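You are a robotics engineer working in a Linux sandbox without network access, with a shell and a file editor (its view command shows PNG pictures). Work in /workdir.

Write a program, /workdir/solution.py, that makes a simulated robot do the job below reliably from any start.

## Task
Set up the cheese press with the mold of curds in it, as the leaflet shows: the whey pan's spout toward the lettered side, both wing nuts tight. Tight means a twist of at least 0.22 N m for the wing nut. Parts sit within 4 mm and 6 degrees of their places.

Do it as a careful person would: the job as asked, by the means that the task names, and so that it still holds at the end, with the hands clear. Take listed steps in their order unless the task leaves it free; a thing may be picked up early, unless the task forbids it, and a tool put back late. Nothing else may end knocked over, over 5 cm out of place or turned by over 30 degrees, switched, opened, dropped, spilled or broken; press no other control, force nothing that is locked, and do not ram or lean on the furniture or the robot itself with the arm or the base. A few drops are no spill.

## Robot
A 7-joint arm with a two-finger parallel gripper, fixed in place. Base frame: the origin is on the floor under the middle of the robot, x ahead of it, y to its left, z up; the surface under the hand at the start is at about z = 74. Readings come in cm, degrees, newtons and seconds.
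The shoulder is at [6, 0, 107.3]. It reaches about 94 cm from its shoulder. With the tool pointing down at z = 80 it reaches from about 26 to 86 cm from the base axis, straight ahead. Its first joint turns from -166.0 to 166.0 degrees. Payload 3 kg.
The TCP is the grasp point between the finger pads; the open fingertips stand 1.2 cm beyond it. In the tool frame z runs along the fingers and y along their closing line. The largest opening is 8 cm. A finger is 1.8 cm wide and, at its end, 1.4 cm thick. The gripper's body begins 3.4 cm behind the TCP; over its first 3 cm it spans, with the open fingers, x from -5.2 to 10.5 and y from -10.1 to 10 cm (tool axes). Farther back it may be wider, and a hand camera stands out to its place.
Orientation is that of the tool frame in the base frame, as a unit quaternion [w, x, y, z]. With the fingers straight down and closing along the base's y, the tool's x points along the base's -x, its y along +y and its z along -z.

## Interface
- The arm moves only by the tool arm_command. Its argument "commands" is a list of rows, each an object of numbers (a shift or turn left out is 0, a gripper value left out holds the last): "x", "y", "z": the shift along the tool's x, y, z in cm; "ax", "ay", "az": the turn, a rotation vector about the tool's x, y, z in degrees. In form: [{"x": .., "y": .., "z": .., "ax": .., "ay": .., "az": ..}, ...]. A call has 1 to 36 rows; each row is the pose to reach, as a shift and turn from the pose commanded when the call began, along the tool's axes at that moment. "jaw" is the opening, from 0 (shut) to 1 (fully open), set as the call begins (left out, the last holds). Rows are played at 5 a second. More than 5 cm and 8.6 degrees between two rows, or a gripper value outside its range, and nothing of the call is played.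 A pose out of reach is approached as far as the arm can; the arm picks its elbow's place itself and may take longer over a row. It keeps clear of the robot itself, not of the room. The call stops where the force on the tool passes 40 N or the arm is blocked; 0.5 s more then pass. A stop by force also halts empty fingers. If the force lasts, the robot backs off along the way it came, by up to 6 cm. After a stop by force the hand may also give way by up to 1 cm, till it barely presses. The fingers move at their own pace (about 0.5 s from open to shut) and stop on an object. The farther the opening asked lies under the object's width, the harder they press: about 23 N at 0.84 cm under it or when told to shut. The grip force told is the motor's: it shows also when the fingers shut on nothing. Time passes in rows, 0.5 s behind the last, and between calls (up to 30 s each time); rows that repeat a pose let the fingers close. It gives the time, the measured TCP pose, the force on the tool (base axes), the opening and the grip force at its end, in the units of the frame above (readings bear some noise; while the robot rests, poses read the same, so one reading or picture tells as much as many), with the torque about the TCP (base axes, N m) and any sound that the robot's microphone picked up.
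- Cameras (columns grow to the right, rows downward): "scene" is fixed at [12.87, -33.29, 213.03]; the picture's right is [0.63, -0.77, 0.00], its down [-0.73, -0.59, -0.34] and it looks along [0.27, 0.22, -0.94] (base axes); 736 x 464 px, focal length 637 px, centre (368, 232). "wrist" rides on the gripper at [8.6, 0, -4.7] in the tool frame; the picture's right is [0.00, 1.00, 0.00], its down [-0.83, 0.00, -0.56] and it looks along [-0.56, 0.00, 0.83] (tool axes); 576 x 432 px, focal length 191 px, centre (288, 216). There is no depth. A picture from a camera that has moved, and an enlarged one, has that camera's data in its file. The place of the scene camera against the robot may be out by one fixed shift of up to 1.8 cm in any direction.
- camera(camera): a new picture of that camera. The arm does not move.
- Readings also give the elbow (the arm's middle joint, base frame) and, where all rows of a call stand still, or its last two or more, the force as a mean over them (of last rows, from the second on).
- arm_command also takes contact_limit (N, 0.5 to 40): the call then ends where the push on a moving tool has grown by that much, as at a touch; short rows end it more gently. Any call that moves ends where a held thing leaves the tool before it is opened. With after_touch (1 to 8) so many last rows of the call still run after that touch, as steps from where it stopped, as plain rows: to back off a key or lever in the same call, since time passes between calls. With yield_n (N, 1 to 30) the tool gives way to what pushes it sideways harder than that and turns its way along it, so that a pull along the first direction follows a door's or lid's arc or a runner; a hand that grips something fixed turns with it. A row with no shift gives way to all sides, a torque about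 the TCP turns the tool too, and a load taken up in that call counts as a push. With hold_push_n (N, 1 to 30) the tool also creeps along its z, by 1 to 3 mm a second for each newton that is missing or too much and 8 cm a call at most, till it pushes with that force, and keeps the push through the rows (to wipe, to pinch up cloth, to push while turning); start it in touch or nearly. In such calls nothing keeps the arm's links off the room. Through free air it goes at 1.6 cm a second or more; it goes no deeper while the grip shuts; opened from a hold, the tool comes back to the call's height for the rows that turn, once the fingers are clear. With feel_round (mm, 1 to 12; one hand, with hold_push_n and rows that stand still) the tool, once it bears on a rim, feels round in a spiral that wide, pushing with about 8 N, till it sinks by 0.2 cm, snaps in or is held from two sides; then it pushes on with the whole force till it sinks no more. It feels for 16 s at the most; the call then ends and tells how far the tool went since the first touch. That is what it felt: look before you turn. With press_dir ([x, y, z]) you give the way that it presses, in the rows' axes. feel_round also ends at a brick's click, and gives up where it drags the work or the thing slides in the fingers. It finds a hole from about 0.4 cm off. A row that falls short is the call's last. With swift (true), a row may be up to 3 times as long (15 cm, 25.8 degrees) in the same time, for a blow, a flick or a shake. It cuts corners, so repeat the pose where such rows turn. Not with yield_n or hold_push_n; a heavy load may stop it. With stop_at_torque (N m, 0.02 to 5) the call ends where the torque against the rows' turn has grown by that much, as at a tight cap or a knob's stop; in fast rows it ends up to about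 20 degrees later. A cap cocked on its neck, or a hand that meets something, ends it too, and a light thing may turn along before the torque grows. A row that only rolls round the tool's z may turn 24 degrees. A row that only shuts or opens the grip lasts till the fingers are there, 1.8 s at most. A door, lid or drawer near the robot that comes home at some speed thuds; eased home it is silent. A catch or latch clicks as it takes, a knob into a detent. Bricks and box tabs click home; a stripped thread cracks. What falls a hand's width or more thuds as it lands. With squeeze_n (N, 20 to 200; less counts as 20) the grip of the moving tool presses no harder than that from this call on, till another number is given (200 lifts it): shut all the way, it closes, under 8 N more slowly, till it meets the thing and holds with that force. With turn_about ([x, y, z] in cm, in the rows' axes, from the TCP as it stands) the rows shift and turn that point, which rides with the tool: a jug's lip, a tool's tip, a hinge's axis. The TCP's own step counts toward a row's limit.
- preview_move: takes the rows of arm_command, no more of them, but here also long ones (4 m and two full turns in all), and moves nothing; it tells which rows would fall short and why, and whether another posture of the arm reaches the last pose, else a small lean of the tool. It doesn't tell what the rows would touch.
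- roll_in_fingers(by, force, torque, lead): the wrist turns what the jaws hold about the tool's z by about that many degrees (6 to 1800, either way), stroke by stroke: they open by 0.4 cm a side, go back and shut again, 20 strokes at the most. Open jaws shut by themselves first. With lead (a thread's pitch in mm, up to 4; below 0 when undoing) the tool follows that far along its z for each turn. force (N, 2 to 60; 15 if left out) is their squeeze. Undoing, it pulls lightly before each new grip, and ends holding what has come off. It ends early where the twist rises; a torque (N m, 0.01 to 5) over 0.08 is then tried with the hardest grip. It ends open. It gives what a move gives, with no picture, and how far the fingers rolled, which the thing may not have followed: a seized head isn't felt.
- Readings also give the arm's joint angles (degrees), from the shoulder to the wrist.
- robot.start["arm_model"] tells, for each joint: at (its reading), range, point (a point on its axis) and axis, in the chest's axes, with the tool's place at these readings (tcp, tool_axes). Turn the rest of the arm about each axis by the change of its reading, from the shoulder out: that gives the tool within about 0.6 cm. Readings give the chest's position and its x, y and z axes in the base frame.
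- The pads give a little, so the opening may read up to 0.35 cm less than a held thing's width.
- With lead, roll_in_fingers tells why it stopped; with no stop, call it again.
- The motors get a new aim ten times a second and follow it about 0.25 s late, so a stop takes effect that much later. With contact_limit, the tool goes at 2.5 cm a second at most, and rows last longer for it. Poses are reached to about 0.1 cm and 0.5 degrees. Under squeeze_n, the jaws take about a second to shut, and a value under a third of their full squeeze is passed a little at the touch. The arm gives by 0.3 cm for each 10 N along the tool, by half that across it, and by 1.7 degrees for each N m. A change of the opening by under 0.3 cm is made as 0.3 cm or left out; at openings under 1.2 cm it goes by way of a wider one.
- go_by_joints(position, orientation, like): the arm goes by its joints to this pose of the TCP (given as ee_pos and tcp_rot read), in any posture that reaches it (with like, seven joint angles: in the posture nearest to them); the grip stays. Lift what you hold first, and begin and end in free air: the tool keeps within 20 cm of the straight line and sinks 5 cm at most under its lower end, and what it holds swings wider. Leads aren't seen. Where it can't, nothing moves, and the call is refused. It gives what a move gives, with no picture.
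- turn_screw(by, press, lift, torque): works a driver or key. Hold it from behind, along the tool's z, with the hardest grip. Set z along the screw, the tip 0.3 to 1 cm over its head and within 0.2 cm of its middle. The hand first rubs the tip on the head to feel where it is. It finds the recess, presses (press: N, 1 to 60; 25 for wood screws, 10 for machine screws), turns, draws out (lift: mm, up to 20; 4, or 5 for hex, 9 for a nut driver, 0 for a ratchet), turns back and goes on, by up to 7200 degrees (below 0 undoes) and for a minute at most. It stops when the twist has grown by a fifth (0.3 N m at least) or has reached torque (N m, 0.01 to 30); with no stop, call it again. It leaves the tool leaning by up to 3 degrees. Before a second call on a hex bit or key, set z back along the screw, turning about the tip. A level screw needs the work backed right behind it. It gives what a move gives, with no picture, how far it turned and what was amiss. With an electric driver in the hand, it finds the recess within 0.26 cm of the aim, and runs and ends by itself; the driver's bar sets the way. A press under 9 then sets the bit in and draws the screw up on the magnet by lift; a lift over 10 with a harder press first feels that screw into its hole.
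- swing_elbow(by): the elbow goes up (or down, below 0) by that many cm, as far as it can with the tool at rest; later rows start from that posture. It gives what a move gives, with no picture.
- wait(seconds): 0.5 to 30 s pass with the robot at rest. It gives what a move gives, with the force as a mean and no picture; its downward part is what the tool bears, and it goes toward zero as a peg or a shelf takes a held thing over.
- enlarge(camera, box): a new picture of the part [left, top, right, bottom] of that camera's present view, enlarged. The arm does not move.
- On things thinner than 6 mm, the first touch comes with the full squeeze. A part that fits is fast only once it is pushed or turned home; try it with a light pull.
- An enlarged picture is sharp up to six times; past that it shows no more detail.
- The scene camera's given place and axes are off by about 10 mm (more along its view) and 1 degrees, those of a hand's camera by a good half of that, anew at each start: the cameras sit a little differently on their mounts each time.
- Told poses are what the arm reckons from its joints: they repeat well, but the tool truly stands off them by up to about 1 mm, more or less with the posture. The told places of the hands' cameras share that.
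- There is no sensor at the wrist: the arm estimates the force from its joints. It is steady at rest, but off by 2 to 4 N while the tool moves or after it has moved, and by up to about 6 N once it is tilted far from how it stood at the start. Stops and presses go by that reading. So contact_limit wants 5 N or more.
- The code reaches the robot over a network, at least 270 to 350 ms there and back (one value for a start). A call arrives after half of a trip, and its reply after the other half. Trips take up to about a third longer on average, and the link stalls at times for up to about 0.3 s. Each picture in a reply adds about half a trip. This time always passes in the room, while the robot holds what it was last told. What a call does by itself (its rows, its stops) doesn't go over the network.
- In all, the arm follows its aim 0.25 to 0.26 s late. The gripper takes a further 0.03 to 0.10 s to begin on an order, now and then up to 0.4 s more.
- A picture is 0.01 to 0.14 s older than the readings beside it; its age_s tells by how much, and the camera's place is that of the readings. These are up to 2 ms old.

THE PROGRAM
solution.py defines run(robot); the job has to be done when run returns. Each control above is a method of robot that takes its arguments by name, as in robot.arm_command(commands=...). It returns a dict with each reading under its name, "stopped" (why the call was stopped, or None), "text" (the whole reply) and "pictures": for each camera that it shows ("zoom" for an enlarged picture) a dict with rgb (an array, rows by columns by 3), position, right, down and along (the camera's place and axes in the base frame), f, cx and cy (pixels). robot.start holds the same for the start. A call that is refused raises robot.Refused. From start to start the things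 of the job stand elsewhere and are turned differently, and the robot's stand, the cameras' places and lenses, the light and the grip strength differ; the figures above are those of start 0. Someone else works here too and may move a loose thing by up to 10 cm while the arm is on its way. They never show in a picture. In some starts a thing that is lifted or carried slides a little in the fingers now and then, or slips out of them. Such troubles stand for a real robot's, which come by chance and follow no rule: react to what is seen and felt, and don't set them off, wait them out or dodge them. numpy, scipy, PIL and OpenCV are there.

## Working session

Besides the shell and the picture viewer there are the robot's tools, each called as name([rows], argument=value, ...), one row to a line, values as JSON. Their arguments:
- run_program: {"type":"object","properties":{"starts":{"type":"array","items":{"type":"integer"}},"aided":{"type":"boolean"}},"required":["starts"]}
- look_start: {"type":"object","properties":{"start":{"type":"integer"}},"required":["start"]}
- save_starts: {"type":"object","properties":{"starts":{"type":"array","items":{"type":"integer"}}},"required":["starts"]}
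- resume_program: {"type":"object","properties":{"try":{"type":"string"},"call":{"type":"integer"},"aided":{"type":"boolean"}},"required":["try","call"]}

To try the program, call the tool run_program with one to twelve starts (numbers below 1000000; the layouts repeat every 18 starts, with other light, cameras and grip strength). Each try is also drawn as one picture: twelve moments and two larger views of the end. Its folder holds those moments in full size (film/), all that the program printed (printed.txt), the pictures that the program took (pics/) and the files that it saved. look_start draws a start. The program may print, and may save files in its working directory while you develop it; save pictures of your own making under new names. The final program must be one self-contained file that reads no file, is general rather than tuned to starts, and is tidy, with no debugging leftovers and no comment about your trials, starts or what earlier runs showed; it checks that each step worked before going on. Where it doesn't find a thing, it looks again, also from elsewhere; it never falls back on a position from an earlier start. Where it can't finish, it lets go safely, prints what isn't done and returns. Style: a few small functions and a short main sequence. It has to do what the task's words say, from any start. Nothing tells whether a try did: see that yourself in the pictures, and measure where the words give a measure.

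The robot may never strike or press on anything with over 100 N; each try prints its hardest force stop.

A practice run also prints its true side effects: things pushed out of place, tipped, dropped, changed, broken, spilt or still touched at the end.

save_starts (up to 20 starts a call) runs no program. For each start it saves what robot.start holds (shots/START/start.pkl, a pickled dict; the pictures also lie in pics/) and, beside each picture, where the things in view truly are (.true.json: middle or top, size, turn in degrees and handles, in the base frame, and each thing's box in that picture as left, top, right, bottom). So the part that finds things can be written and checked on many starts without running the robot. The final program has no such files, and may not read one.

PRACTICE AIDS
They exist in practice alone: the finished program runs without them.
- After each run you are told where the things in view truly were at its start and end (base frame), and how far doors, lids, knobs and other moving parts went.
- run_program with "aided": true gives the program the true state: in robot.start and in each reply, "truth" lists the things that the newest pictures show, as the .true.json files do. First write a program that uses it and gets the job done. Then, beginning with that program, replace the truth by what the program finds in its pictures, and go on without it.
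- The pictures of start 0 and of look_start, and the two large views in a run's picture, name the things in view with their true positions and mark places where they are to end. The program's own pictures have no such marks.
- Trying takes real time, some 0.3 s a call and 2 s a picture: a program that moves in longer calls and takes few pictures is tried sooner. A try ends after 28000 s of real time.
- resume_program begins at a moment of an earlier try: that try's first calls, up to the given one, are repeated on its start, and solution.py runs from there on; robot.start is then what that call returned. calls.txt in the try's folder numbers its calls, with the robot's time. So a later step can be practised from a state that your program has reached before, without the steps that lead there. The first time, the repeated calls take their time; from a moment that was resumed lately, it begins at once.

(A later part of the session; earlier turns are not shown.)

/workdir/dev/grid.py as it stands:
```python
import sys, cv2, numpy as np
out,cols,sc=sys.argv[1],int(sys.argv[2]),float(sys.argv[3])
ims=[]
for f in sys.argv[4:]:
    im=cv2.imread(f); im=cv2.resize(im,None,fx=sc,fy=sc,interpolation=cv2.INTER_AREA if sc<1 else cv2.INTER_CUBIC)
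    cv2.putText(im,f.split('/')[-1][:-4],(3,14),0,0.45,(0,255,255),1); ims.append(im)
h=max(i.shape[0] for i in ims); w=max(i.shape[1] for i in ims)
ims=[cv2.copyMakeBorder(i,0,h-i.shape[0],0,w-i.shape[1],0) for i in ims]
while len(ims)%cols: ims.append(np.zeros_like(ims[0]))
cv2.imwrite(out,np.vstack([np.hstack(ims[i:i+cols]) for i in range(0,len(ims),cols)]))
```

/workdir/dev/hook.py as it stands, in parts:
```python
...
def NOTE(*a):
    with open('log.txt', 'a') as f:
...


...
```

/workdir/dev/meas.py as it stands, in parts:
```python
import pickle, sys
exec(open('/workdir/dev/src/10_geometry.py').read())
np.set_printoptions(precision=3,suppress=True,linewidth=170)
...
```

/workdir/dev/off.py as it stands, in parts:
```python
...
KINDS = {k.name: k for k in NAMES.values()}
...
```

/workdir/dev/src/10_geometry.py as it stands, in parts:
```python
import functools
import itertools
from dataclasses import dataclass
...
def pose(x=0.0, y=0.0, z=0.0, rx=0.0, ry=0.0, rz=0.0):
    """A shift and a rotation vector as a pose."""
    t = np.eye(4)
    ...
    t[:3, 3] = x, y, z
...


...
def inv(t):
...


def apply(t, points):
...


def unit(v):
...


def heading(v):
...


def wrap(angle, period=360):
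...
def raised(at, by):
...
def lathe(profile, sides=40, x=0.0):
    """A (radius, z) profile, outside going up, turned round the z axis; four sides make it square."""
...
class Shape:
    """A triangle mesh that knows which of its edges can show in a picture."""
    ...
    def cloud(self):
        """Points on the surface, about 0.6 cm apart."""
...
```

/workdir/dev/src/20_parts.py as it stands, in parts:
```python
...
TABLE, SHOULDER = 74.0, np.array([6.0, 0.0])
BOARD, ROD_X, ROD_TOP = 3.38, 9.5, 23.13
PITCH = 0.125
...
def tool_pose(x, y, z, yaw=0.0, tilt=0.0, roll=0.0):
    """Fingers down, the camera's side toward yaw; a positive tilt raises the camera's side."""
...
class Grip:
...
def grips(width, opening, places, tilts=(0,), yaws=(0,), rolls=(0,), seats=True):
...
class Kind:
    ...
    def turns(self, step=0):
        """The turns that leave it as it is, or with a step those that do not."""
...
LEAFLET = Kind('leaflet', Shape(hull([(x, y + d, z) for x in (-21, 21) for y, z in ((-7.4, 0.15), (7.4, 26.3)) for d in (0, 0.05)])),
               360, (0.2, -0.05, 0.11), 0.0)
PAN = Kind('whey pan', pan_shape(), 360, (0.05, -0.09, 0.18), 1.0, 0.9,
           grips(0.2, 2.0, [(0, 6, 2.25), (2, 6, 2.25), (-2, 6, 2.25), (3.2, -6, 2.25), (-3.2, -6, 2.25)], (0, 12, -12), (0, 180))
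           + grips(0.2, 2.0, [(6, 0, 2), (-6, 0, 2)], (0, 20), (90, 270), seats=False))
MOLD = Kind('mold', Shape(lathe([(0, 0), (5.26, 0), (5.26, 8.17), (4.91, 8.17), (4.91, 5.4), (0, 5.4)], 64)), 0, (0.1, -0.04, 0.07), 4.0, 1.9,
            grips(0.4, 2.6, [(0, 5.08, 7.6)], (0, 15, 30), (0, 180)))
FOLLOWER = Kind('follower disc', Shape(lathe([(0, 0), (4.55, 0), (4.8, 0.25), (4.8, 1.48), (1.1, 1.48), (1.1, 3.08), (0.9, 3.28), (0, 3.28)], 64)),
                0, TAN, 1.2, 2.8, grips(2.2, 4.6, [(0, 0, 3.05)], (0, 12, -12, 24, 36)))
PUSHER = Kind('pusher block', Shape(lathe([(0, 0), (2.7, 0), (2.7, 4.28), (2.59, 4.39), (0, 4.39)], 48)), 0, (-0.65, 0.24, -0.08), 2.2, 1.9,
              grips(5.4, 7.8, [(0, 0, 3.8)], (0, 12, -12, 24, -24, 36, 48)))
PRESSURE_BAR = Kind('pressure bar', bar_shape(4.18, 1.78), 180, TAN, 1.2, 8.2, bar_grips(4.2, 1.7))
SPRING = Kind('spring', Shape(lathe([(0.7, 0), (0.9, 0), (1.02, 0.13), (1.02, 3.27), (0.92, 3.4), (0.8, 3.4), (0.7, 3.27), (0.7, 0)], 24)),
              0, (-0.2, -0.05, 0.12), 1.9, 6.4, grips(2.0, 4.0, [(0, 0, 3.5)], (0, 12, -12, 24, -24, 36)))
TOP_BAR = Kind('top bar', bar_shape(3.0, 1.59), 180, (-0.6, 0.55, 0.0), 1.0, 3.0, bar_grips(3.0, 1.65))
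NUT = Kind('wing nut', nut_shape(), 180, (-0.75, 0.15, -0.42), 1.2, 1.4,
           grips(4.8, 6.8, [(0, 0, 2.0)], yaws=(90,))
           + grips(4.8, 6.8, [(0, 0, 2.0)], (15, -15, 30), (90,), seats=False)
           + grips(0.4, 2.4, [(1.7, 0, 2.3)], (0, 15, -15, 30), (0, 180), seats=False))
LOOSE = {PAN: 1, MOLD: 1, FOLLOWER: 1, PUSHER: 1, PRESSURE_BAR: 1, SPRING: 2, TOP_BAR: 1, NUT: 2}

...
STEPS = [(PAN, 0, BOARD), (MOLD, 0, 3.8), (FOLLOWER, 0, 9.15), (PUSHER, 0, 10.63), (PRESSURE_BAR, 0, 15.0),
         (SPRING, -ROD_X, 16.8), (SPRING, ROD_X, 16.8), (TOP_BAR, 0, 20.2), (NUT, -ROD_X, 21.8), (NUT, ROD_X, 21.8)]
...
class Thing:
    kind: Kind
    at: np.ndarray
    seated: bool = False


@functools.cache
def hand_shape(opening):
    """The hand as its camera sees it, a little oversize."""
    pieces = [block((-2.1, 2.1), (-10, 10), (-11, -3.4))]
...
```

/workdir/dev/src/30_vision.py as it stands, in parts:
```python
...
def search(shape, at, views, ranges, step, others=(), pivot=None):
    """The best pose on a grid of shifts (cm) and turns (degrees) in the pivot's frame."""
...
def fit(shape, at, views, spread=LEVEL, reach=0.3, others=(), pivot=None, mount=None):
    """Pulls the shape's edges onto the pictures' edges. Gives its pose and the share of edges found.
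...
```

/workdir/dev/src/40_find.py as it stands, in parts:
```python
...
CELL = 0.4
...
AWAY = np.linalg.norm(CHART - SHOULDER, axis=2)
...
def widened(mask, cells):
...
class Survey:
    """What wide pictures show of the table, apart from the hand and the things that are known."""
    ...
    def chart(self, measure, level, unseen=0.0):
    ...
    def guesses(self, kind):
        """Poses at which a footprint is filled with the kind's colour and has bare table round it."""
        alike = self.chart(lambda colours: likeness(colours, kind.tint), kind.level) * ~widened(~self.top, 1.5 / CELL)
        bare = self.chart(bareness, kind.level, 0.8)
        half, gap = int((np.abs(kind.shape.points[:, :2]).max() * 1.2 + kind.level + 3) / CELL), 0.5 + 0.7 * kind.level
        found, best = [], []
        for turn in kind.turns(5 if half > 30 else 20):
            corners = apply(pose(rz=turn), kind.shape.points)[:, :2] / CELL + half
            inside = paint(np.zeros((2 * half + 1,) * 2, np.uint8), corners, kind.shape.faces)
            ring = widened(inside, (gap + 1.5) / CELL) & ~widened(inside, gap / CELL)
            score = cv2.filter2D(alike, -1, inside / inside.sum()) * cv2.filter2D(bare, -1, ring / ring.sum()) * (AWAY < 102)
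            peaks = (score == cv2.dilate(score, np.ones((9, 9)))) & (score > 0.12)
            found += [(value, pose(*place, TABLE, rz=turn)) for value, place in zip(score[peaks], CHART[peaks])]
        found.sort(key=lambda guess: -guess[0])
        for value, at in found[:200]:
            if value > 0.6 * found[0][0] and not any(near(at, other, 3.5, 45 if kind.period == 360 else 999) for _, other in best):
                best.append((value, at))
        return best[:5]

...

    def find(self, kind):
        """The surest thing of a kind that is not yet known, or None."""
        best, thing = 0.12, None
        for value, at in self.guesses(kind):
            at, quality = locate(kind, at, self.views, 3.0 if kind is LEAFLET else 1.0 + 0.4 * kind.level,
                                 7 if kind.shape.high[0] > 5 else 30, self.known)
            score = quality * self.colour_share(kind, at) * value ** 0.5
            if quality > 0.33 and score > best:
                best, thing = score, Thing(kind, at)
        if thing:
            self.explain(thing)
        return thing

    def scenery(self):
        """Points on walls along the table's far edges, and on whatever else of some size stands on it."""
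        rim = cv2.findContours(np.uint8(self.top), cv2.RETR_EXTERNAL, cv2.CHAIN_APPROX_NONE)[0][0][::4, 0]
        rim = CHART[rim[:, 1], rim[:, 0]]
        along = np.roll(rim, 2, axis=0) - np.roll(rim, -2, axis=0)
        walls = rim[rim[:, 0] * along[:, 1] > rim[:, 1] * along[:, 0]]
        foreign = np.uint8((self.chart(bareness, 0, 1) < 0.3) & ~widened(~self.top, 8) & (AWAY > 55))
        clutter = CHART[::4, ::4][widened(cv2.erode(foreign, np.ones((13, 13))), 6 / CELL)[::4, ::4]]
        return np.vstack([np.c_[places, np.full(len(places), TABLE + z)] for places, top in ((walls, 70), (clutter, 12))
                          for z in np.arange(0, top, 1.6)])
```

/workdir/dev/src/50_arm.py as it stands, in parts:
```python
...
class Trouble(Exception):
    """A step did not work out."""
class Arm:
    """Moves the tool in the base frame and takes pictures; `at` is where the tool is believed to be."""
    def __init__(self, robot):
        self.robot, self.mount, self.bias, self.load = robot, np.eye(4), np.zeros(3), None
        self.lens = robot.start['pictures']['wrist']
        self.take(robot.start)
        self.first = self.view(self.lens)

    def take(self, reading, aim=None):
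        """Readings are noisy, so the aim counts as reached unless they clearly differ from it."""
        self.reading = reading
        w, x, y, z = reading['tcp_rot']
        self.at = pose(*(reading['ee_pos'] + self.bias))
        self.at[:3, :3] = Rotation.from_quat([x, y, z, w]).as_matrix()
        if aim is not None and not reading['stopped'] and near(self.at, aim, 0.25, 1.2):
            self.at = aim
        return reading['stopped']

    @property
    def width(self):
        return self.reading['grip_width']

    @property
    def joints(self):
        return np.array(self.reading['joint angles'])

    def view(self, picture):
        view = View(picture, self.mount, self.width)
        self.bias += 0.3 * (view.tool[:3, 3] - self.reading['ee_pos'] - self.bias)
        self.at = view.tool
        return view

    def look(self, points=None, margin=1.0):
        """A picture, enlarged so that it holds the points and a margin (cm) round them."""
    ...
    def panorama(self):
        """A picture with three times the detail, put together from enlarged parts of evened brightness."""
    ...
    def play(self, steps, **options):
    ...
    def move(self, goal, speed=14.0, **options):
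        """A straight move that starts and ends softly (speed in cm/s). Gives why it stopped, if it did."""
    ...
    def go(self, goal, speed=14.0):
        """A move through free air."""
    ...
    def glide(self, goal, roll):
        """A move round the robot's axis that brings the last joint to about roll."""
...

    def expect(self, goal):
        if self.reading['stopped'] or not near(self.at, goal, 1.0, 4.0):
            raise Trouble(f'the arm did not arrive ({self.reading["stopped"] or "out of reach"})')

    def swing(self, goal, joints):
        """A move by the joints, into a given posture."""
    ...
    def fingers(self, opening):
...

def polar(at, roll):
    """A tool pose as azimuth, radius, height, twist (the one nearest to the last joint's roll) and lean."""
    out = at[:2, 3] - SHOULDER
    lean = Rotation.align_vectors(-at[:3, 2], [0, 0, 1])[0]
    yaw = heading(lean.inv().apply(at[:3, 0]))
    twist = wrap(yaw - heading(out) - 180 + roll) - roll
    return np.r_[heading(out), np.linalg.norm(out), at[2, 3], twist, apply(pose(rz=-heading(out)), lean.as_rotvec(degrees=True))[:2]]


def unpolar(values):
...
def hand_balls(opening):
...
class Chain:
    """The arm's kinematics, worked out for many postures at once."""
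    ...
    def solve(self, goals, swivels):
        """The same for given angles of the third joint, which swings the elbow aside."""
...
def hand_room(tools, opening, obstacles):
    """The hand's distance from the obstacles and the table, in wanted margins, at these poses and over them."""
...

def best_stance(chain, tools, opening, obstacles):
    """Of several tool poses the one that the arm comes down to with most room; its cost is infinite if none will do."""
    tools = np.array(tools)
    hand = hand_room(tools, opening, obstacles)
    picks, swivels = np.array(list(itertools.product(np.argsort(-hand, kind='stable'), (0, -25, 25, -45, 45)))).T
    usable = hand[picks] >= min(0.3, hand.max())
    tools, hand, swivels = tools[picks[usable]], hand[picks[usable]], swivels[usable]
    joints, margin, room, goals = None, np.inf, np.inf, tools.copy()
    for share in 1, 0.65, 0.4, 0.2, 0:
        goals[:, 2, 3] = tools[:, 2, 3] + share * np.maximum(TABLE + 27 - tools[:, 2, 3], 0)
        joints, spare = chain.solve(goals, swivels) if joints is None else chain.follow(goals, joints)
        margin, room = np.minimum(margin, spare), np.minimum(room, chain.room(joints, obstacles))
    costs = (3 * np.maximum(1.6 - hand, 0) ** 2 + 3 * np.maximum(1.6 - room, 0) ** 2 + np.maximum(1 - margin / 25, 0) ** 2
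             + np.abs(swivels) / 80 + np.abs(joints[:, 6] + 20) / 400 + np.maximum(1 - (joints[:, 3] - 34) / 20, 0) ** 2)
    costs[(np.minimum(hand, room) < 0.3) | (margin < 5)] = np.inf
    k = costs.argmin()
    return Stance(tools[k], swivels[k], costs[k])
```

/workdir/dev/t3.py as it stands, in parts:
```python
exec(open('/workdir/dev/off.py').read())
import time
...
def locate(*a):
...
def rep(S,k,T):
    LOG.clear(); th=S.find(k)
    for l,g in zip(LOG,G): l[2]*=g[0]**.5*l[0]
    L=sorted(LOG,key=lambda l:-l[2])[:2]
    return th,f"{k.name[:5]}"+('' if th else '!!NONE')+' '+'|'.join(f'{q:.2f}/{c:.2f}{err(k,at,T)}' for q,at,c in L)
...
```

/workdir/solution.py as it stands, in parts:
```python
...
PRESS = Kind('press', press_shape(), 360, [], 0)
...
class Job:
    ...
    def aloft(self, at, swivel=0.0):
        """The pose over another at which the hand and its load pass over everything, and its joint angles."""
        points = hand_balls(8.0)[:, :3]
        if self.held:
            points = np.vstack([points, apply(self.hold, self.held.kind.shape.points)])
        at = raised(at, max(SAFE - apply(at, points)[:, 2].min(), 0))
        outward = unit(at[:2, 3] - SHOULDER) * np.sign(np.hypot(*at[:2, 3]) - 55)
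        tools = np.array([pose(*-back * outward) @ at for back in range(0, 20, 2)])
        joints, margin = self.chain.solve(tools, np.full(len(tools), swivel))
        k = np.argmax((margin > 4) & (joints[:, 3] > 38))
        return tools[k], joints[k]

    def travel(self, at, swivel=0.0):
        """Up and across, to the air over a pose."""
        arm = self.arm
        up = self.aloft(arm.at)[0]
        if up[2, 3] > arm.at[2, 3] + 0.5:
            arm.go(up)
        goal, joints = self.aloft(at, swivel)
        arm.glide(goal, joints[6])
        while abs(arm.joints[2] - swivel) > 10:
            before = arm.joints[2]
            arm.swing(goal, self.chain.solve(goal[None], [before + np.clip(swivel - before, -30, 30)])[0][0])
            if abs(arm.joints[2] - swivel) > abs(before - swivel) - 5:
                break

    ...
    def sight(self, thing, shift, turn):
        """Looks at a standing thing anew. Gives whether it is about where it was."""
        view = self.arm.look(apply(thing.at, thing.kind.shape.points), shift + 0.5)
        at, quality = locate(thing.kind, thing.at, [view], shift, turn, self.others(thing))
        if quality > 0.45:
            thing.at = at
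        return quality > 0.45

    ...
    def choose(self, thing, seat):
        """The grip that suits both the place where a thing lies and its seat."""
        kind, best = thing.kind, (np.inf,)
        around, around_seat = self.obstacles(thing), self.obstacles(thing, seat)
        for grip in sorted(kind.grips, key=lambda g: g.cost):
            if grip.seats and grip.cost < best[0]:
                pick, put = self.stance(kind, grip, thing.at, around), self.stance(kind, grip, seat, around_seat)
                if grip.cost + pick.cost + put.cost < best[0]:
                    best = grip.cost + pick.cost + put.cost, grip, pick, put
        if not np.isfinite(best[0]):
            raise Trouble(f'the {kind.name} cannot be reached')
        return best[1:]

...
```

View /workdir/dev/a.png

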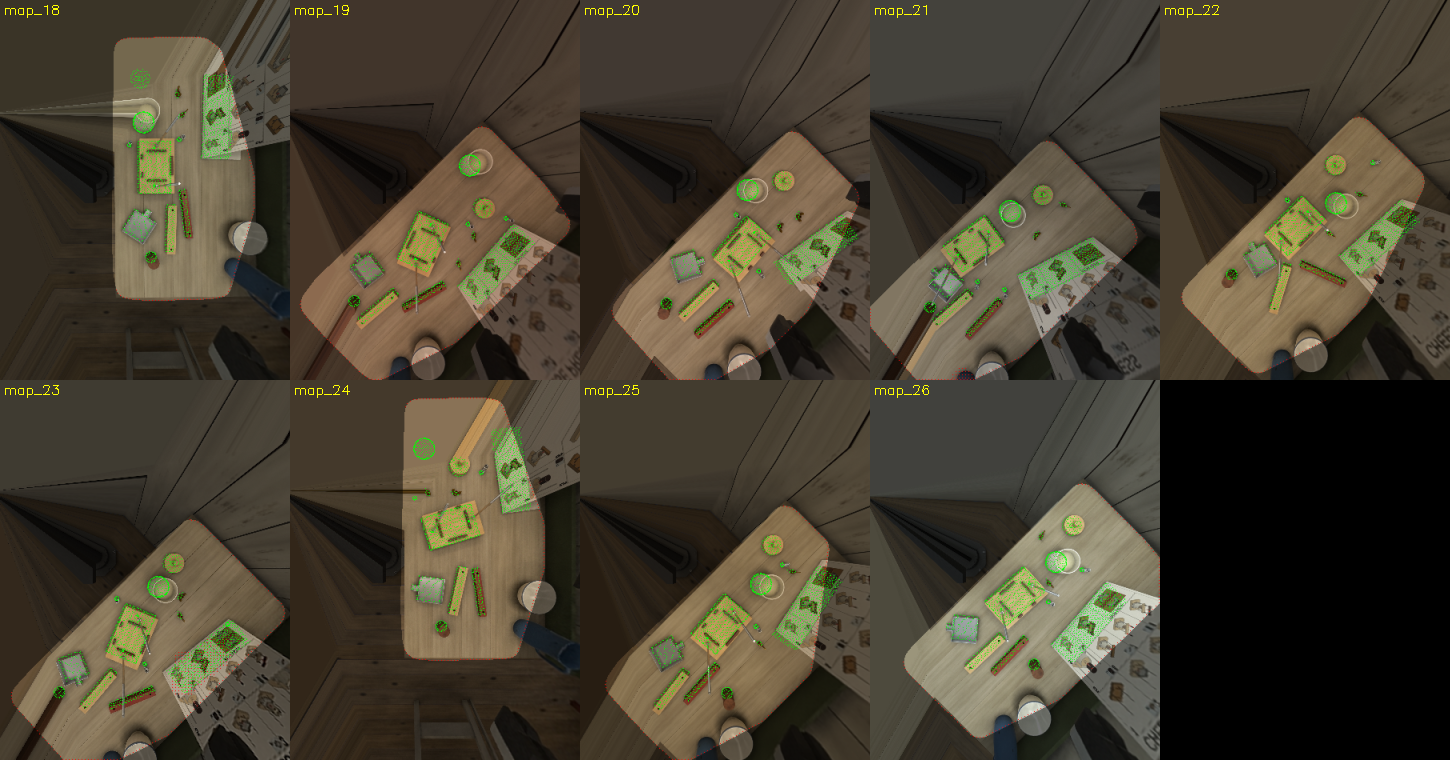

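```bash
cd /workdir && python3 - <<'EOF'
p='/workdir/dev/src/40_find.py'; s=open(p).read()
s=s.replace("kind.level) * ~widened(~self.top, 1.5 / CELL)\n","kind.level)\n")
s=s.replace("        bare = self.chart(bareness, kind.level, 0.8)\n","        bare, inland = self.chart(bareness, kind.level, 0.8), ~widened(~self.top, 2 / CELL) & (AWAY < 102)\n")
s=s.replace(" * (AWAY < 102)\n"," * inland\n")
s=s.replace("3.0 if kind is LEAFLET","6.0 if kind is LEAFLET")
s=s.replace("def find(self, kind):","def find(self, kind, least=0.45):").replace("quality > 0.33 and","quality > least and")
s=s.replace("& ~widened(~self.top, 8) &","& self.top &").replace("np.ones((13, 13))","np.ones((9, 9))")
open(p,'w').write(s)
p='/workdir/dev/t3.py'; s=open(p).read()
s=s.replace("th=S.find(k)","th=S.find(k,0.3 if k in(PRESS,LEAFLET) else 0.45)")
open(p,'w').write(s)
EOF
cat > dev/sum3.py <<'EOF'
import sys
for l in sys.stdin:
    p=l.strip().split(';  '); print(p[0][7:],p[1],' '.join(x.split()[-1].split('|')[0] for x in p[2:-2]),p[-2],p[-1]) if len(p)>3 else print(l)
EOF
export OMP_NUM_THREADS=1; python3 dev/t3.py dev/sv_{18,19,20,21,22}.pkl > /tmp/o1 2>&1 & python3 dev/t3.py dev/sv_{23,24,25,26}.pkl > /tmp/o2 2>&1; wait; cat /tmp/o1 /tmp/o2 | python3 dev/sum3.py | sed 's/0\.[0-9]*\/0\.[0-9]*ok /. /g'; python3 dev/grid.py dev/a.png 5 0.8 dev/map_*.png
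```

```text
18.pkl 23 s; press 0.85/0.60ok|0.58/0.35FLIP leafl 0.64/0.31(79,-22,-88)|0.64/0.30(79,-22,-88) . . . 1.00/0.65ok . 1.00/0.62ok . . . . sprin!!NONE 0.11/0.09NO|0.10/0.07NO wing !!NONE
19.pkl 22 s; press 0.67/0.49ok|0.61/0.44FLIP leafl 0.58/0.25(73,52,-48)|0.32/0.14(71,55,-48) . . . . . . . . . . sprin!!NONE 0.38/0.13NO|0.16/0.02NO wing !!NONE
20.pkl 22 s; press 0.72/0.53ok|0.58/0.44FLIP leafl 0.52/0.26(90,44,-36)|0.52/0.26(90,44,-36) . . . . . 1.00/0.46ok . . . . sprin!!NONE 0.33/0.22NO|0.35/0.21NO wing !!NONE
21.pkl 22 s; press 0.52/0.35ok|0.45/0.26FLIP leafl 0.61/0.30(66,54,-27)|0.61/0.29(66,54,-27) . . . . . 1.00/0.32ok . . . . sprin!!NONE 0.12/0.08NO|0.10/0.07NO wing !!NONE
22.pkl 20 s; press 0.79/0.55ok|0.61/0.36FLIP leafl 0.56/0.27(80,39,-42)|0.56/0.26(80,39,-42) . . . . . . . . . . sprin!!NONE 0.15/0.12NO|0.11/0.08NO wing !!NONE
23.pkl 22 s; press 0.73/0.54ok|0.55/0.36FLIP leafl 0.57/0.26(72,58,-39)|0.57/0.24(72,58,-39) . . . 1.00/0.62ok . 1.00/0.47ok . . . . sprin!!NONE 0.34/0.22NO wing !!NONE
24.pkl 22 s; press 0.86/0.64ok|0.65/0.47FLIP leafl 0.64/0.31(80,-35,-98)|0.64/0.31(80,-35,-98) . . . . . . . . . . sprin!!NONE 0.14/0.10NO|0.10/0.07NO wing !!NONE
25.pkl 22 s; press 0.47/0.35ok|0.40/0.29FLIP leafl 0.53/0.26(85,31,-57)|0.50/0.25(86,32,-55) . . . . . . . . . . sprin!!NONE 0.17/0.14NO|0.10/0.07NO wing !!NONE
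26.pkl 23 s; press 0.90/0.63ok|0.74/0.51FLIP leafl 0.49/0.24(80,41,-49)|0.49/0.22(80,41,-49) . . . . . 1.00/0.55ok . . . . sprin!!NONE 0.32/0.22NO wing !!NONE
```

View /workdir/dev/a.png

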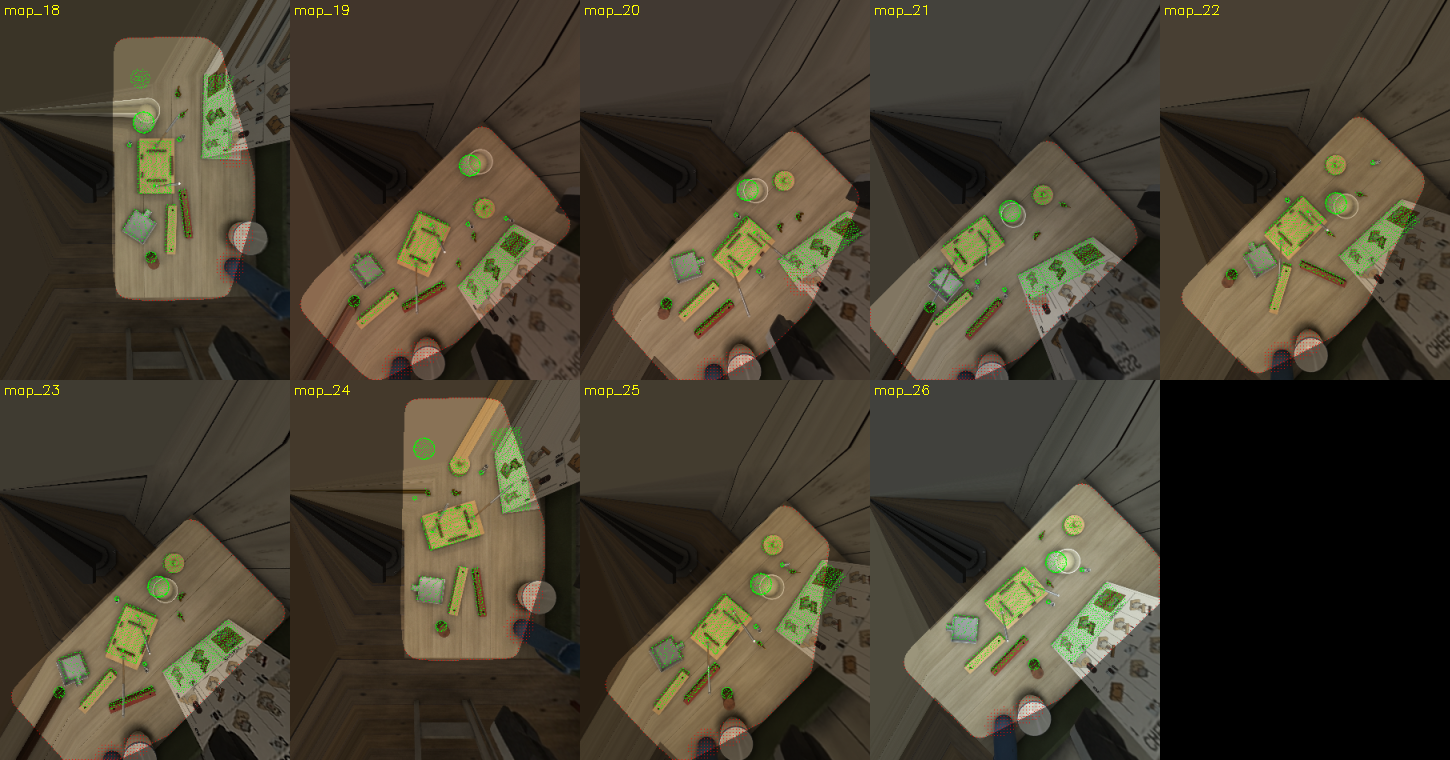

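```bash
cd /workdir && cat > dev/src/60_steps.py <<'EOF'


# ---------------------------------------------------------------- what is where

SAFE = TABLE + 29.0
HELD, SLID = np.array([0.06, 0.04, 0.06, 0.7, 0.7, 0.7]), np.array([0.4, 0.05, 0.4, 1.0, 6.0, 1.5])


class Bench:
    """The things on the table as far as they are known, and the looks that keep them known."""

    def __init__(self, robot):
        self.arm, self.chain = Arm(robot), Chain(robot.start)
        self.things, self.press, self.scenery, self.top = [], None, np.zeros((0, 3)), None
        self.held, self.hold = None, None

    def obstacles(self, without=None, axis=None):
        points = np.vstack([self.scenery] + [apply(t.at, t.kind.shape.cloud) for t in self.things if t is not without])
        if axis is not None:
            points = points[np.linalg.norm(points[:, :2] - axis[:2, 3], axis=1) > 0.7]
        return cKDTree(points)

    def others(self, thing):
        if self.held:
            self.held.at = self.arm.at @ self.hold
        return [(t.kind.shape, t.at) for t in self.things
                if t is not thing and (t is self.held or np.linalg.norm(t.at[:2, 3] - thing.at[:2, 3]) < 25)]

    def aloft(self, at, swivel=0.0):
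        """The pose over another at which the hand and its load pass over everything, and its joint angles."""
        points = hand_balls(8.0)[:, :3]
        if self.held:
            points = np.vstack([points, apply(self.hold, self.held.kind.shape.points)])
        at = raised(at, max(SAFE - apply(at, points)[:, 2].min(), 0))
        outward = unit(at[:2, 3] - SHOULDER) * np.sign(np.hypot(*at[:2, 3]) - 55)
        tools = np.array([pose(*-back * outward) @ at for back in range(0, 20, 2)])
        joints, margin = self.chain.solve(tools, np.full(len(tools), swivel))
        k = np.argmax((margin > 4) & (joints[:, 3] > 38))
        return tools[k], joints[k]

    def rise(self):
        up = self.aloft(self.arm.at)[0]
        if up[2, 3] > self.arm.at[2, 3] + 0.5:
            self.arm.go(up)

    def travel(self, at, swivel=0.0):
        """Up and across, to the air over a pose."""
        arm = self.arm
        self.rise()
        goal, joints = self.aloft(at, swivel)
        arm.glide(goal, joints[6])
        while abs(arm.joints[2] - swivel) > 10:
            before = arm.joints[2]
            arm.swing(goal, self.chain.solve(goal[None], [before + np.clip(swivel - before, -30, 30)])[0][0])
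            if abs(arm.joints[2] - swivel) > abs(before - swivel) - 5:
                break

    def lookout(self, azimuth, radius=38, height=48, twist=0):
        self.travel(unpolar([azimuth, radius, TABLE + height, twist, 0, 0]))
        return self.arm.panorama()

    def find_press(self):
        for azimuth in 30, 0, 60:
            self.press = Survey([self.lookout(azimuth)], []).find(PRESS, 0.3)
            if self.press and self.calibrate():
                self.things.append(self.press)
                return
        raise Trouble('the press is not to be seen')

    def calibrate(self):
        """Sees the press from all round, which gives its pose and the error of the camera's mount."""
        press, views, fits = self.press, [], []
        for turn, tilt, height in (-90, 20, 34), (-90, 0, 31), (0, 0, 32), (0, 25, 34), (45, 0, 41), (90, 0, 31), (90, 20, 34), (170, 0, 32):
            self.travel(tool_pose(*press.at[:2, 3], TABLE + height, bearing(press.at)[0] + 180 + turn, tilt))
            views.append(self.arm.look(press.points, 2.0))
        at, mount = search(PRESS.shape, press.at, views, [2, 2, 0, 0, 0, 5], 0.4), self.arm.mount.copy()
        for reach in 1.2, 0.5:
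            at = fit(PRESS.shape, at, views, [2, 2, 0, 0, 0, 5], reach, mount=mount)[0]
        for turn in 0, 180:
            start = search(PRESS.shape, at @ pose(rz=turn), views, [0.2, 0.6, 0, 0, 0, 0], 0.1)
            fits.append(fit(PRESS.shape, start, views, [1, 1, 0, 0, 0, 3], 0.4, mount=mount) + (mount.copy(),))
        press.at, quality, mount = max(fits, key=lambda f: f[1])
        if quality > 0.5:
            self.arm.mount = mount
        return quality > 0.5

    def find_parts(self):
        survey = Survey([self.lookout(bearing(self.press.at)[0] + aside) for aside in (32, 0, -32)], self.things)
        found = [survey.find(LEAFLET, 0.3)] + [survey.find(kind) for kind in LARGEST_FIRST]
        self.things += [thing for thing in found if thing]
        self.scenery, self.top = survey.scenery(), survey.top

    def seek(self, kind, last):
        """Looks for a part that is missing, first where it was seen last, then all over the table."""
        (azimuth, radius), (ahead, over_press) = bearing(last), bearing(self.press.at)
        for lookout in ((azimuth, np.clip(radius - 6, 38, 66), 38), (ahead + 32,), (ahead - 32,),
                        (ahead, over_press), (ahead, over_press, 44, 90), (ahead, over_press, 44, -90), (ahead, over_press, 44, 170)):
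            thing = Survey([self.lookout(*lookout)], self.things).find(kind)
            if thing:
                self.things.append(thing)
                return thing
        raise Trouble(f'the {kind.name} is not to be seen')

    def sight(self, thing, shift, turn):
        """Looks at a standing thing anew. Gives whether it is about where it was."""
        view = self.arm.look(thing.points, shift + 0.5)
        at, quality = locate(thing.kind, thing.at, [view], shift, turn, self.others(thing))
        if quality > 0.45:
            thing.at = at
        return quality > 0.45

    def check_press(self):
        """Follows the press, and what is on it, if it has been nudged or moved."""
        press, others = self.press, self.others(self.press)
        view = self.arm.look(press.points)
        at, quality = fit(PRESS.shape, press.at, [view], [0.1, 0.1, 0, 0, 0, 0.4], 0.25, others)
        if quality < 0.45:
            load = [(self.held.kind.shape, self.held.at)] if self.held else []
            at, quality = max((at, quality), locate(PRESS, press.at, [self.arm.look()], 11, 25, load), key=lambda f: f[1])
        shift = at @ inv(press.at)
        for thing in self.things:
            if thing is press or thing.seated:
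                thing.at = shift @ thing.at

    def inspect(self):
        """Measures how the part sits in the fingers, where it may have slid."""
        arm, thing = self.arm, self.held
        shape, others = thing.kind.shape, self.others(thing)
        view = arm.look(thing.points)
        at, quality = fit(shape, thing.at, [view], HELD, 0.3, others, view.tool)
        slid = search(shape, thing.at, [view], [0.9, 0, 0.9, 0, 14, 0], 0.15, others, view.tool)
        slid, better = fit(shape, slid, [view], SLID, 0.3, others, view.tool)
        if better > quality + 0.06:
            at, quality = slid, better
        if quality < 0.25:
            raise Trouble(f'the {thing.kind.name} is not in the fingers as it was')
        self.hold = inv(view.tool) @ at


# ---------------------------------------------------------------- the job

NUDGES = [(0, 0), (0, 0), (1, 0), (-1, 0), (0, 1), (0, -1)]
TIGHT = 0.35


class Job(Bench):
    def __init__(self, robot):
        super().__init__(robot)
        self.tried, self.last_seen, self.opening = collections.Counter(), {}, 8.0

    def seat(self, kind, x, z):
        seat = self.press.at @ pose(x, 0, z)
        if kind in (FOLLOWER, PUSHER):
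            seat[:2, 3] = next(t for t in self.things if t.kind is (MOLD if kind is FOLLOWER else FOLLOWER)).at[:2, 3]
        return pose(*seat[:3, 3], rz=bearing(seat)[0] + 70) if kind is NUT else seat

    def stance(self, kind, grip, at, obstacles):
        return best_stance(self.chain, [at @ pose(rz=turn) @ grip.at for turn in kind.turns()], grip.opening, obstacles)

    def plan(self, thing, seat):
        """The cheapest way to take a thing and seat it; without a stance at the seat it has to be parked first."""
        kind, best = thing.kind, Plan(np.inf, thing)
        around, around_seat = self.obstacles(thing), self.obstacles(thing, seat)
        for cost, grip in sorted(((g.cost + self.tried[g], g) for g in kind.grips), key=lambda pair: pair[0]):
            if cost < best.cost:
                pick = self.stance(kind, grip, thing.at, around)
                put = self.stance(kind, grip, seat, around_seat) if grip.seats and cost + pick.cost < best.cost else None
                put = put if put and put.cost < PARKING else None
                best = min(best, Plan(cost + pick.cost + (put.cost if put else PARKING), thing, grip, pick, put), key=lambda p: p.cost)
        return best

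    def pick(self, plan):
        arm, thing, name = self.arm, plan.thing, plan.thing.kind.name
        hold, self.opening = inv(plan.pick.at) @ thing.at, plan.grip.opening
        self.travel(plan.pick.at, plan.pick.swivel)
        arm.fingers(self.opening)
        for shift, height in (1.5, 6.0), (0.5, 2.5):
            if not self.sight(thing, shift, 8 * shift):
                self.forget(thing)
                raise Trouble(f'the {name} is not where it was')
            arm.go(raised(thing.at @ inv(hold), height))
        self.tried[plan.grip] += 1
        if arm.move(thing.at @ inv(hold), 2.5, contact_limit=8):
            raise Trouble(f'the fingers met something at the {name}')
        arm.fingers(0)
        if not 0.5 * plan.grip.width < arm.width or abs(arm.width - plan.grip.width) > 0.45:
            raise Trouble(f'the grip missed the {name}')
        self.tried[plan.grip] -= 1
        self.held, self.hold, thing.seated = thing, inv(arm.at) @ thing.at, False
        arm.go(raised(arm.at, 3), 6)
        self.inspect()

    def forget(self, thing):
        self.things.remove(thing)
        self.last_seen[thing.kind] = thing.at

    def over(self, place, height):
        """The tool's pose that brings the held part over a place, turned as little as its symmetry allows."""
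        turn, period = heading((inv(place) @ self.arm.at @ self.hold)[:2, 0]), self.held.kind.period
        return raised(place, height) @ pose(rz=turn - wrap(turn, period) if period else turn) @ inv(self.hold)

    def lower(self, place, height):
        """Lets the held part down from a height till it bears on something. Gives how far over the place that is."""
        arm = self.arm
        arm.go(self.over(place, height), 8)
        arm.move(self.over(place, -0.3), 2.0, contact_limit=7)
        if arm.width < 0.12:
            raise Trouble(f'the {self.held.kind.name} left the fingers')
        return (arm.at @ self.hold)[2, 3] - place[2, 3]

    def let_go(self, place):
        arm, thing = self.arm, self.held
        thing.at = place @ pose(rz=heading((inv(place) @ arm.at @ self.hold)[:2, 0]))
        arm.fingers(self.opening)
        self.held = None

    def park(self):
        """Sets the held part down in the roomiest place within easy reach."""
        thing, obstacles = self.held, self.obstacles(self.held)
        outline = thing.kind.shape.cloud[::len(thing.kind.shape.cloud) // 60 + 1]
        inland = ~widened(~self.top, (np.abs(outline[:, :2]).max() + 5) / CELL) & (AWAY > 42) & (AWAY < 68)
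        places = [pose(*xy, TABLE, rz=turn) for xy in CHART[::8, ::8][inland[::8, ::8]] for turn in thing.kind.turns(45)]
        places.sort(key=lambda at: -obstacles.query(apply(at, outline) * [1, 1, 0] + [0, 0, TABLE + 1])[0].min())
        grip = Grip(inv(self.hold), 0, self.opening)
        place, stance = min(((at, self.stance(thing.kind, grip, at, obstacles)) for at in places[:12]), key=lambda pair: pair[1].cost)
        self.travel(stance.at, stance.swivel)
        self.arm.go(self.over(place, 4))
        self.lower(place, 2.5)
        self.let_go(place)

    def put(self, plan, step):
        arm, thing, kind = self.arm, self.held, self.held.kind
        self.travel(plan.put.at, plan.put.swivel)
        self.inspect()
        self.check_press()
        for nudge in NUDGES:
            arm.go(self.over(self.seat(*step), kind.entry + 1.5))
            self.check_press()
            self.inspect()
            seat = self.seat(*step)
            rest = self.lower(pose(*0.2 * arm.at[:2, :2] @ nudge) @ seat, kind.entry + 0.5)
            NOTE('seat', kind.name, rest)
            if rest < 0.3:
                break
            arm.go(raised(arm.at, kind.entry + 1 - rest), 4)
        else:
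            raise Trouble(f'the {kind.name} does not go into its place')
        self.let_go(seat)
        arm.go(raised(arm.at, 5), 8)
        if not self.sight(thing, 0.5, 4):
            self.forget(thing)
            raise Trouble(f'the {kind.name} is not where it was put')
        if np.linalg.norm(thing.at[:2, 3] - seat[:2, 3]) > (0.45 if kind is SPRING else 0.3):
            raise Trouble(f'the {kind.name} sits beside its place')
        thing.seated = True

    def rod_top(self, x):
        """Measures a rod's end from two sides; the wrist ends wound back for the first turn of the nut."""
        arm, tip, views = self.arm, self.press.at @ pose(x, 0, ROD_TOP), []
        for twist in -20, 160:
            arm.roll_to(twist)
            views.append(arm.look(apply(tip, [(0, 0, 0), (0, 0, -1)]), 0.8))
        tip, quality = fit(ROD_END, search(ROD_END, tip, views, [0.4, 0.4, 0, 0, 0, 0], 0.1), views, [0.3, 0.3, 0.2, 0, 0, 0], 0.15)
        if quality < 0.45:
            raise Trouble("the rod's end is not to be seen")
        return tip

    def start_nut(self, plan, step):
        """Sets the held nut on its rod's end, into which it sinks a little."""
        arm, nut = self.arm, self.held
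        self.travel(plan.put.at, plan.put.swivel)
        self.inspect()
        self.check_press()
        for nudge in NUDGES:
            arm.go(self.over(self.seat(*step), ROD_TOP - step[2] + 2.0))
            tip = self.rod_top(step[1])
            self.inspect()
            place = pose(*tip[:2, 3], tip[2, 3] - 0.6, rz=heading((arm.at @ self.hold)[:2, 0]))
            rest = self.lower(pose(*0.15 * arm.at[:2, :2] @ nudge) @ place, 1.0)
            NOTE('seat', nut.kind.name, rest)
            if rest < 0.25:
                break
            arm.go(raised(arm.at, 1.5), 4)
        else:
            raise Trouble('the wing nut does not go onto its rod')
        self.stroke(place, 12)
        self.let_go(place)
        nut.seated = True

    def stroke(self, place, pace):
        """Turns the gripped nut as far as the wrist goes, by pace degrees a row. Gives whether the twist stopped it."""
        arm = self.arm
        angles = np.arange(pace, arm.twist + 20 + pace, pace)[:34].tolist()
        stopped = arm.play([(0, 0, PITCH * a / 360, 0, 0, a) for a in angles + angles[-1:] * 2], stop_at_torque=TIGHT)
        return 'torque' in (stopped or '')

    def sight_nut(self, nut):
        view = self.arm.look(nut.points)
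        at = search(NUT.shape, nut.at, [view], [0.3, 0.3, 0, 0, 0, 25], 0.1)
        at, quality = fit(NUT.shape, at, [view], [0.1, 0.1, 0.1, 0, 0, 5], 0.2)
        if quality < 0.4:
            raise Trouble('a wing nut is not on its rod')
        nut.at = at

    def turn_nut(self, nut, pace):
        """Takes a nut on its rod by the wings' tips and gives it one stroke. Gives whether it is tight."""
        arm = self.arm
        if np.linalg.norm(arm.at[:2, 3] - nut.at[:2, 3]) > 1:
            self.travel(tool_pose(*nut.at[:3, 3], bearing(nut.at)[0] + 270))
            arm.fingers(self.opening)
            self.sight_nut(nut)
            arm.go(pose(*(nut.at @ NUT.grips[0].at - arm.at)[:3, 3]) @ arm.at, 6)
        arm.roll_to((heading(nut.at[:2, 0]) - bearing(nut.at)[0] + 85) % 180 + 5)
        self.sight_nut(nut)
        arm.go(min((nut.at @ pose(rz=turn) @ NUT.grips[0].at for turn in (0, 180)), key=lambda at: np.abs(at - arm.at).sum()), 4)
        arm.fingers(0)
        hold, tight = inv(arm.at) @ nut.at, arm.width > 4.2 and self.stroke(nut.at, pace)
        nut.at = pose(*(arm.at @ hold)[:3, 3], rz=heading((arm.at @ hold)[:2, 0]))
        arm.fingers(self.opening)
        return tight

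    def run_down(self, nut, z):
        """Screws a nut down to just over the top bar, so that neither nut tips the bars."""
        for _ in range(24):
            if nut.at[2, 3] < TABLE + z + 0.16 or self.turn_nut(nut, 12):
                return
        raise Trouble('a wing nut does not take its thread')

    def tighten(self):
        """Tightens the nuts in turn, till each one stops the wrist at once."""
        nuts = [t for t in self.things if t.kind is NUT and t.seated]
        nuts.sort(key=lambda nut: np.linalg.norm(nut.at[:2, 3] - self.arm.at[:2, 3]))
        tight = []
        for nut in (nuts + nuts[::-1]) * 6:
            tight.append(self.turn_nut(nut, 5))
            if tight[-3:] == [True] * 3:
                return
        raise Trouble('the wing nuts do not get tight')

    def recover(self):
        """Frees the hand after a mishap."""
        arm, thing = self.arm, self.held
        if thing and arm.width > 0.12:
            self.park()
        elif thing:
            thing.at, self.held = arm.at @ self.hold, None
            self.forget(thing)
        arm.fingers(self.opening)
        self.rise()

    def install(self, step):
        kind = step[0]
        for _ in range(7):
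            try:
                loose = [t for t in self.things if t.kind is kind and not t.seated]
                loose = loose or [self.seek(kind, self.last_seen.get(kind, self.press.at))]
                plan = min((self.plan(thing, self.seat(*step)) for thing in loose), key=lambda p: p.cost)
                if not plan.grip:
                    raise Trouble(f'the {kind.name} cannot be reached')
                self.pick(plan)
                if not plan.put:
                    self.park()
                    continue
                (self.start_nut if kind is NUT else self.put)(plan, step)
                return plan.thing
            except Trouble as trouble:
                print(f'Again: {trouble}.')
                self.recover()
        raise Trouble(f'the {kind.name} is not in its place')


def run(robot):
    job = Job(robot)
    try:
        job.find_press()
        job.find_parts()
        for step in STEPS:
            thing = job.install(step)
            if thing.kind is NUT:
                job.run_down(thing, step[2])
        job.tighten()
        print('The press is set up and both wing nuts are tight.')
    except Trouble as trouble:
        print(f'Not done: {trouble}.')
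    job.recover()
EOF
python3 - <<'EOF'
p='/workdir/dev/src/10_geometry.py'; s=open(p).read()
s=s.replace("import functools\n","import collections\nimport functools\n")
open(p,'w').write(s)
p='/workdir/dev/src/20_parts.py'; s=open(p).read()
s=s.replace("LOOSE = {PAN: 1, MOLD: 1, FOLLOWER: 1, PUSHER: 1, PRESSURE_BAR: 1, SPRING: 2, TOP_BAR: 1, NUT: 2}","LARGEST_FIRST = [PAN, MOLD, PRESSURE_BAR, TOP_BAR, FOLLOWER, PUSHER, NUT, NUT, SPRING, SPRING]\nROD_END = Shape(lathe([(0.405, -1.2), (0.405, -0.23), (0.303, 0), (0, 0)], 24))")
s=s.replace('''    seated: bool = False
''','''    seated: bool = False

    @property
    def points(self):
        return apply(self.at, self.kind.shape.points)
''')
s=s.replace("grips(0.2, 2.0,","grips(0.24, 2.0,").replace("grips(0.4, 2.6,","grips(0.35, 2.6,").replace("grips(0.4, 2.4,","grips(0.34, 2.4,")
open(p,'w').write(s)
p='/workdir/dev/src/50_arm.py'; s=open(p).read()
s=s.replace('''        self.robot, self.mount, self.bias, self.load = robot, np.eye(4), np.zeros(3), None
        self.lens = robot.start['pictures']['wrist']
        self.take(robot.start)
        self.first = self.view(self.lens)
''','''        self.robot, self.mount, self.bias = robot, np.eye(4), np.zeros(3)
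        self.lens = robot.start['pictures']['wrist']
        self.take(robot.start)
''')
s=s.replace('''    def view(self, picture):''','''    @property
    def twist(self):
        return polar(self.at, self.joints[6])[3]

    def view(self, picture):''')
s=s.replace('''    def expect(self, goal):''','''    def roll_to(self, twist):
        turn = self.twist - twist
        goal, rows = self.at @ pose(rz=turn), int(abs(turn) / 20) + 1
        self.play([(0, 0, 0, 0, 0, turn * row / rows) for row in range(1, rows + 1)])
        self.expect(goal)

    def expect(self, goal):''')
s=s.replace('''def polar(at, roll):
    """A tool pose as azimuth, radius, height, twist (the one nearest to the last joint's roll) and lean."""
    out = at[:2, 3] - SHOULDER
    lean = Rotation.align_vectors(-at[:3, 2], [0, 0, 1])[0]
    yaw = heading(lean.inv().apply(at[:3, 0]))
    twist = wrap(yaw - heading(out) - 180 + roll) - roll
    return np.r_[heading(out), np.linalg.norm(out), at[2, 3], twist, apply(pose(rz=-heading(out)), lean.as_rotvec(degrees=True))[:2]]
''','''def bearing(at):
    """A pose's azimuth and distance from the first joint's axis."""
    out = at[:2, 3] - SHOULDER
    return heading(out), np.linalg.norm(out)


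def polar(at, roll):
    """A tool pose as azimuth, radius, height, twist (the one nearest to the last joint's roll) and lean."""
    azimuth, radius = bearing(at)
    lean = Rotation.align_vectors(-at[:3, 2], [0, 0, 1])[0]
    twist = wrap(heading(lean.inv().apply(at[:3, 0])) - azimuth - 180 + roll) - roll
    return np.r_[azimuth, radius, at[2, 3], twist, apply(pose(rz=-azimuth), lean.as_rotvec(degrees=True))[:2]]
''')
s=s.replace('''def best_stance(''','''PARKING = 6.0  # what it costs, against an awkward stance, to set a part down and take it anew


@dataclass
class Plan:
    cost: float
    thing: Thing
    grip: Grip = None
    pick: Stance = None
    put: Stance = None


def best_stance(''')
open(p,'w').write(s)
EOF
cat > dev/t4.py <<'EOF'
exec(open('/workdir/dev/off.py').read())
import time
st=pickle.load(open('shots/0/start.pkl','rb'))
for f in sys.argv[1:]:
    F=pickle.load(open(f,'rb')); job=Job.__new__(Job); job.chain=Chain(st); job.tried=collections.Counter(); job.held=None
    job.things=[Thing({**KINDS,'leaflet':LEAFLET}[n],at) for n,at in F['things']]; job.press=job.things[0]; job.scenery=F['scenery']; out=[]; t0=time.time()
    for step in STEPS:
        seat=job.seat(*step)
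        p=min((job.plan(t,seat) for t in job.things if t.kind is step[0] and not t.seated),key=lambda p:p.cost)
        out.append(f"{step[0].name[:4]} {p.cost:.1f}"+(f"(g{step[0].grips.index(p.grip)},{p.pick.cost:.1f},{'PARK' if not p.put else round(p.put.cost,1)})" if p.cost>1.5 and p.grip else ''))
        p.thing.at,p.thing.seated=seat,True
    print(f[-6:-4],round(time.time()-t0),'s',*out)
EOF
export OMP_NUM_THREADS=1; python3 dev/t4.py dev/found_{18,19,20,21,22}.pkl > /tmp/o1 2>&1 & python3 dev/t4.py dev/found_{23,24,25,26}.pkl > /tmp/o2 2>&1; wait; cat /tmp/o1 /tmp/o2
```

```text
18 3 s whey 0.7 mold 0.1 foll 0.0 push 0.0 pres 0.1 spri 0.3 spri 0.5 top  0.2 wing 0.1 wing 0.2
19 3 s whey 1.2 mold 0.0 foll 0.0 push 0.0 pres 0.1 spri 0.0 spri 0.3 top  0.2 wing 0.2 wing 0.7
20 4 s whey 0.3 mold 0.1 foll 0.1 push 0.0 pres 0.2 spri 0.0 spri 3.2(g0,3.2,0.0) top  7.1(g36,0.4,PARK) wing 0.5 wing 7.0(g11,0.2,PARK)
21 3 s whey 0.6 mold 0.1 foll 0.0 push 0.0 pres 0.1 spri 0.1 spri 0.3 top  0.9 wing 0.2 wing 0.3
22 2 s whey 0.7 mold 0.2 foll 0.1 push 0.0 pres 0.1 spri 0.0 spri 0.1 top  0.2 wing 0.3 wing 6.4(g7,0.1,PARK)
23 4 s whey 0.8 mold 0.0 foll 0.0 push 0.0 pres 0.4 spri 0.0 spri 0.7 top  inf wing 0.1 wing 0.6
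24 2 s whey 1.3 mold 0.0 foll 0.0 push 0.0 pres 0.1 spri 0.0 spri 0.1 top  0.1 wing 0.5 wing 0.9
25 4 s whey 0.7 mold 0.1 foll 0.1 push 1.7(g6,0.2,0.3) pres 0.5 spri 0.0 spri 0.3 top  0.2 wing 0.3 wing 0.3
26 2 s whey 0.4 mold 0.2 foll 0.1 push 0.1 pres 0.2 spri 0.0 spri 0.3 top  0.2 wing 0.1 wing 6.8(g3,0.4,PARK)
```

```bash
cd /workdir && cat > dev/t2.py <<'EOF'
exec(open('/workdir/dev/off.py').read())
st=pickle.load(open('shots/0/start.pkl','rb'))
F=pickle.load(open('dev/found_23.pkl','rb')); job=Job.__new__(Job); job.chain=Chain(st); job.tried=collections.Counter(); job.held=None
job.things=[Thing({**KINDS,'leaflet':LEAFLET}[n],at) for n,at in F['things']]; job.press=job.things[0]; job.scenery=F['scenery']
t=next(t for t in job.things if t.kind is TOP_BAR); job.things=[x for x in job.things if x.kind in (PRESS,LEAFLET,NUT)]
ob=job.obstacles(t); print(bearing(t.at),np.array(st['arm_model']['range']).T)
for roll in 8,12,16,20,25:
  for z in 1.7,2.0,2.25,2.5:
    g=tool_pose(0,0,z,0,0,roll); T=np.array([t.at@pose(rz=a)@g for a in (0,180)])
    r=[]
    for up in 0,10,25:
        j,m=job.chain.solve(np.array([raised(x,up) for x in T]),np.zeros(2)); k=m.argmax(); r.append((int(j[k,3]),int(m[k])))
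    print(roll,z,hand_room(T,5.4,ob),r,best_stance(job.chain,T,5.4,ob).cost)
EOF
python3 dev/t2.py
```

```text
(np.float64(69.2667970096492), np.float64(84.0611065081235)) [[-164.  -99. -164.    6. -164.  -33. -209.]
 [ 164.   99.  164.  174.  164.  179.  119.]]
8 1.7 [-0. -0.] [(34, -1), (34, -1), (34, -1)] inf
8 2.0 [1.5 1.5] [(34, -1), (34, -1), (34, -1)] inf
8 2.25 [2.75 2.75] [(34, -1), (34, -1), (34, -1)] inf
8 2.5 [4. 4.] [(34, -1), (34, -1), (34, -1)] inf
12 1.7 [-1.21 -1.21] [(34, -1), (42, 29), (34, -1)] inf
12 2.0 [0.29 0.29] [(34, -1), (43, 30), (34, -1)] inf
12 2.25 [1.54 1.54] [(34, -1), (43, 30), (34, -1)] inf
12 2.5 [2.79 2.79] [(34, -1), (43, 30), (34, -1)] inf
16 1.7 [-2.39 -2.39] [(41, 20), (53, 34), (47, 43)] inf
16 2.0 [-0.89 -0.89] [(42, 21), (53, 35), (47, 43)] inf
16 2.25 [0.36 0.36] [(43, 21), (53, 35), (46, 43)] 5.058930236707472
16 2.5 [1.61 1.61] [(43, 22), (53, 35), (46, 43)] 0.44983926302991395
20 1.7 [-3.52 -3.52] [(50, 24), (60, 37), (57, 48)] inf
20 2.0 [-2.02 -2.02] [(51, 24), (60, 37), (57, 48)] inf
20 2.25 [-0.77 -0.77] [(51, 25), (60, 38), (56, 48)] inf
20 2.5 [0.48 0.48] [(52, 25), (60, 38), (56, 48)] 3.913432200596918
25 1.7 [-4.86 -4.86] [(57, 26), (66, 39), (65, 52)] inf
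25 2.0 [-3.36 -3.36] [(58, 27), (66, 40), (65, 52)] inf
25 2.25 [-2.11 -2.11] [(58, 27), (66, 40), (65, 52)] inf
25 2.5 [-0.86 -0.86] [(58, 28), (66, 40), (65, 52)] inf
```

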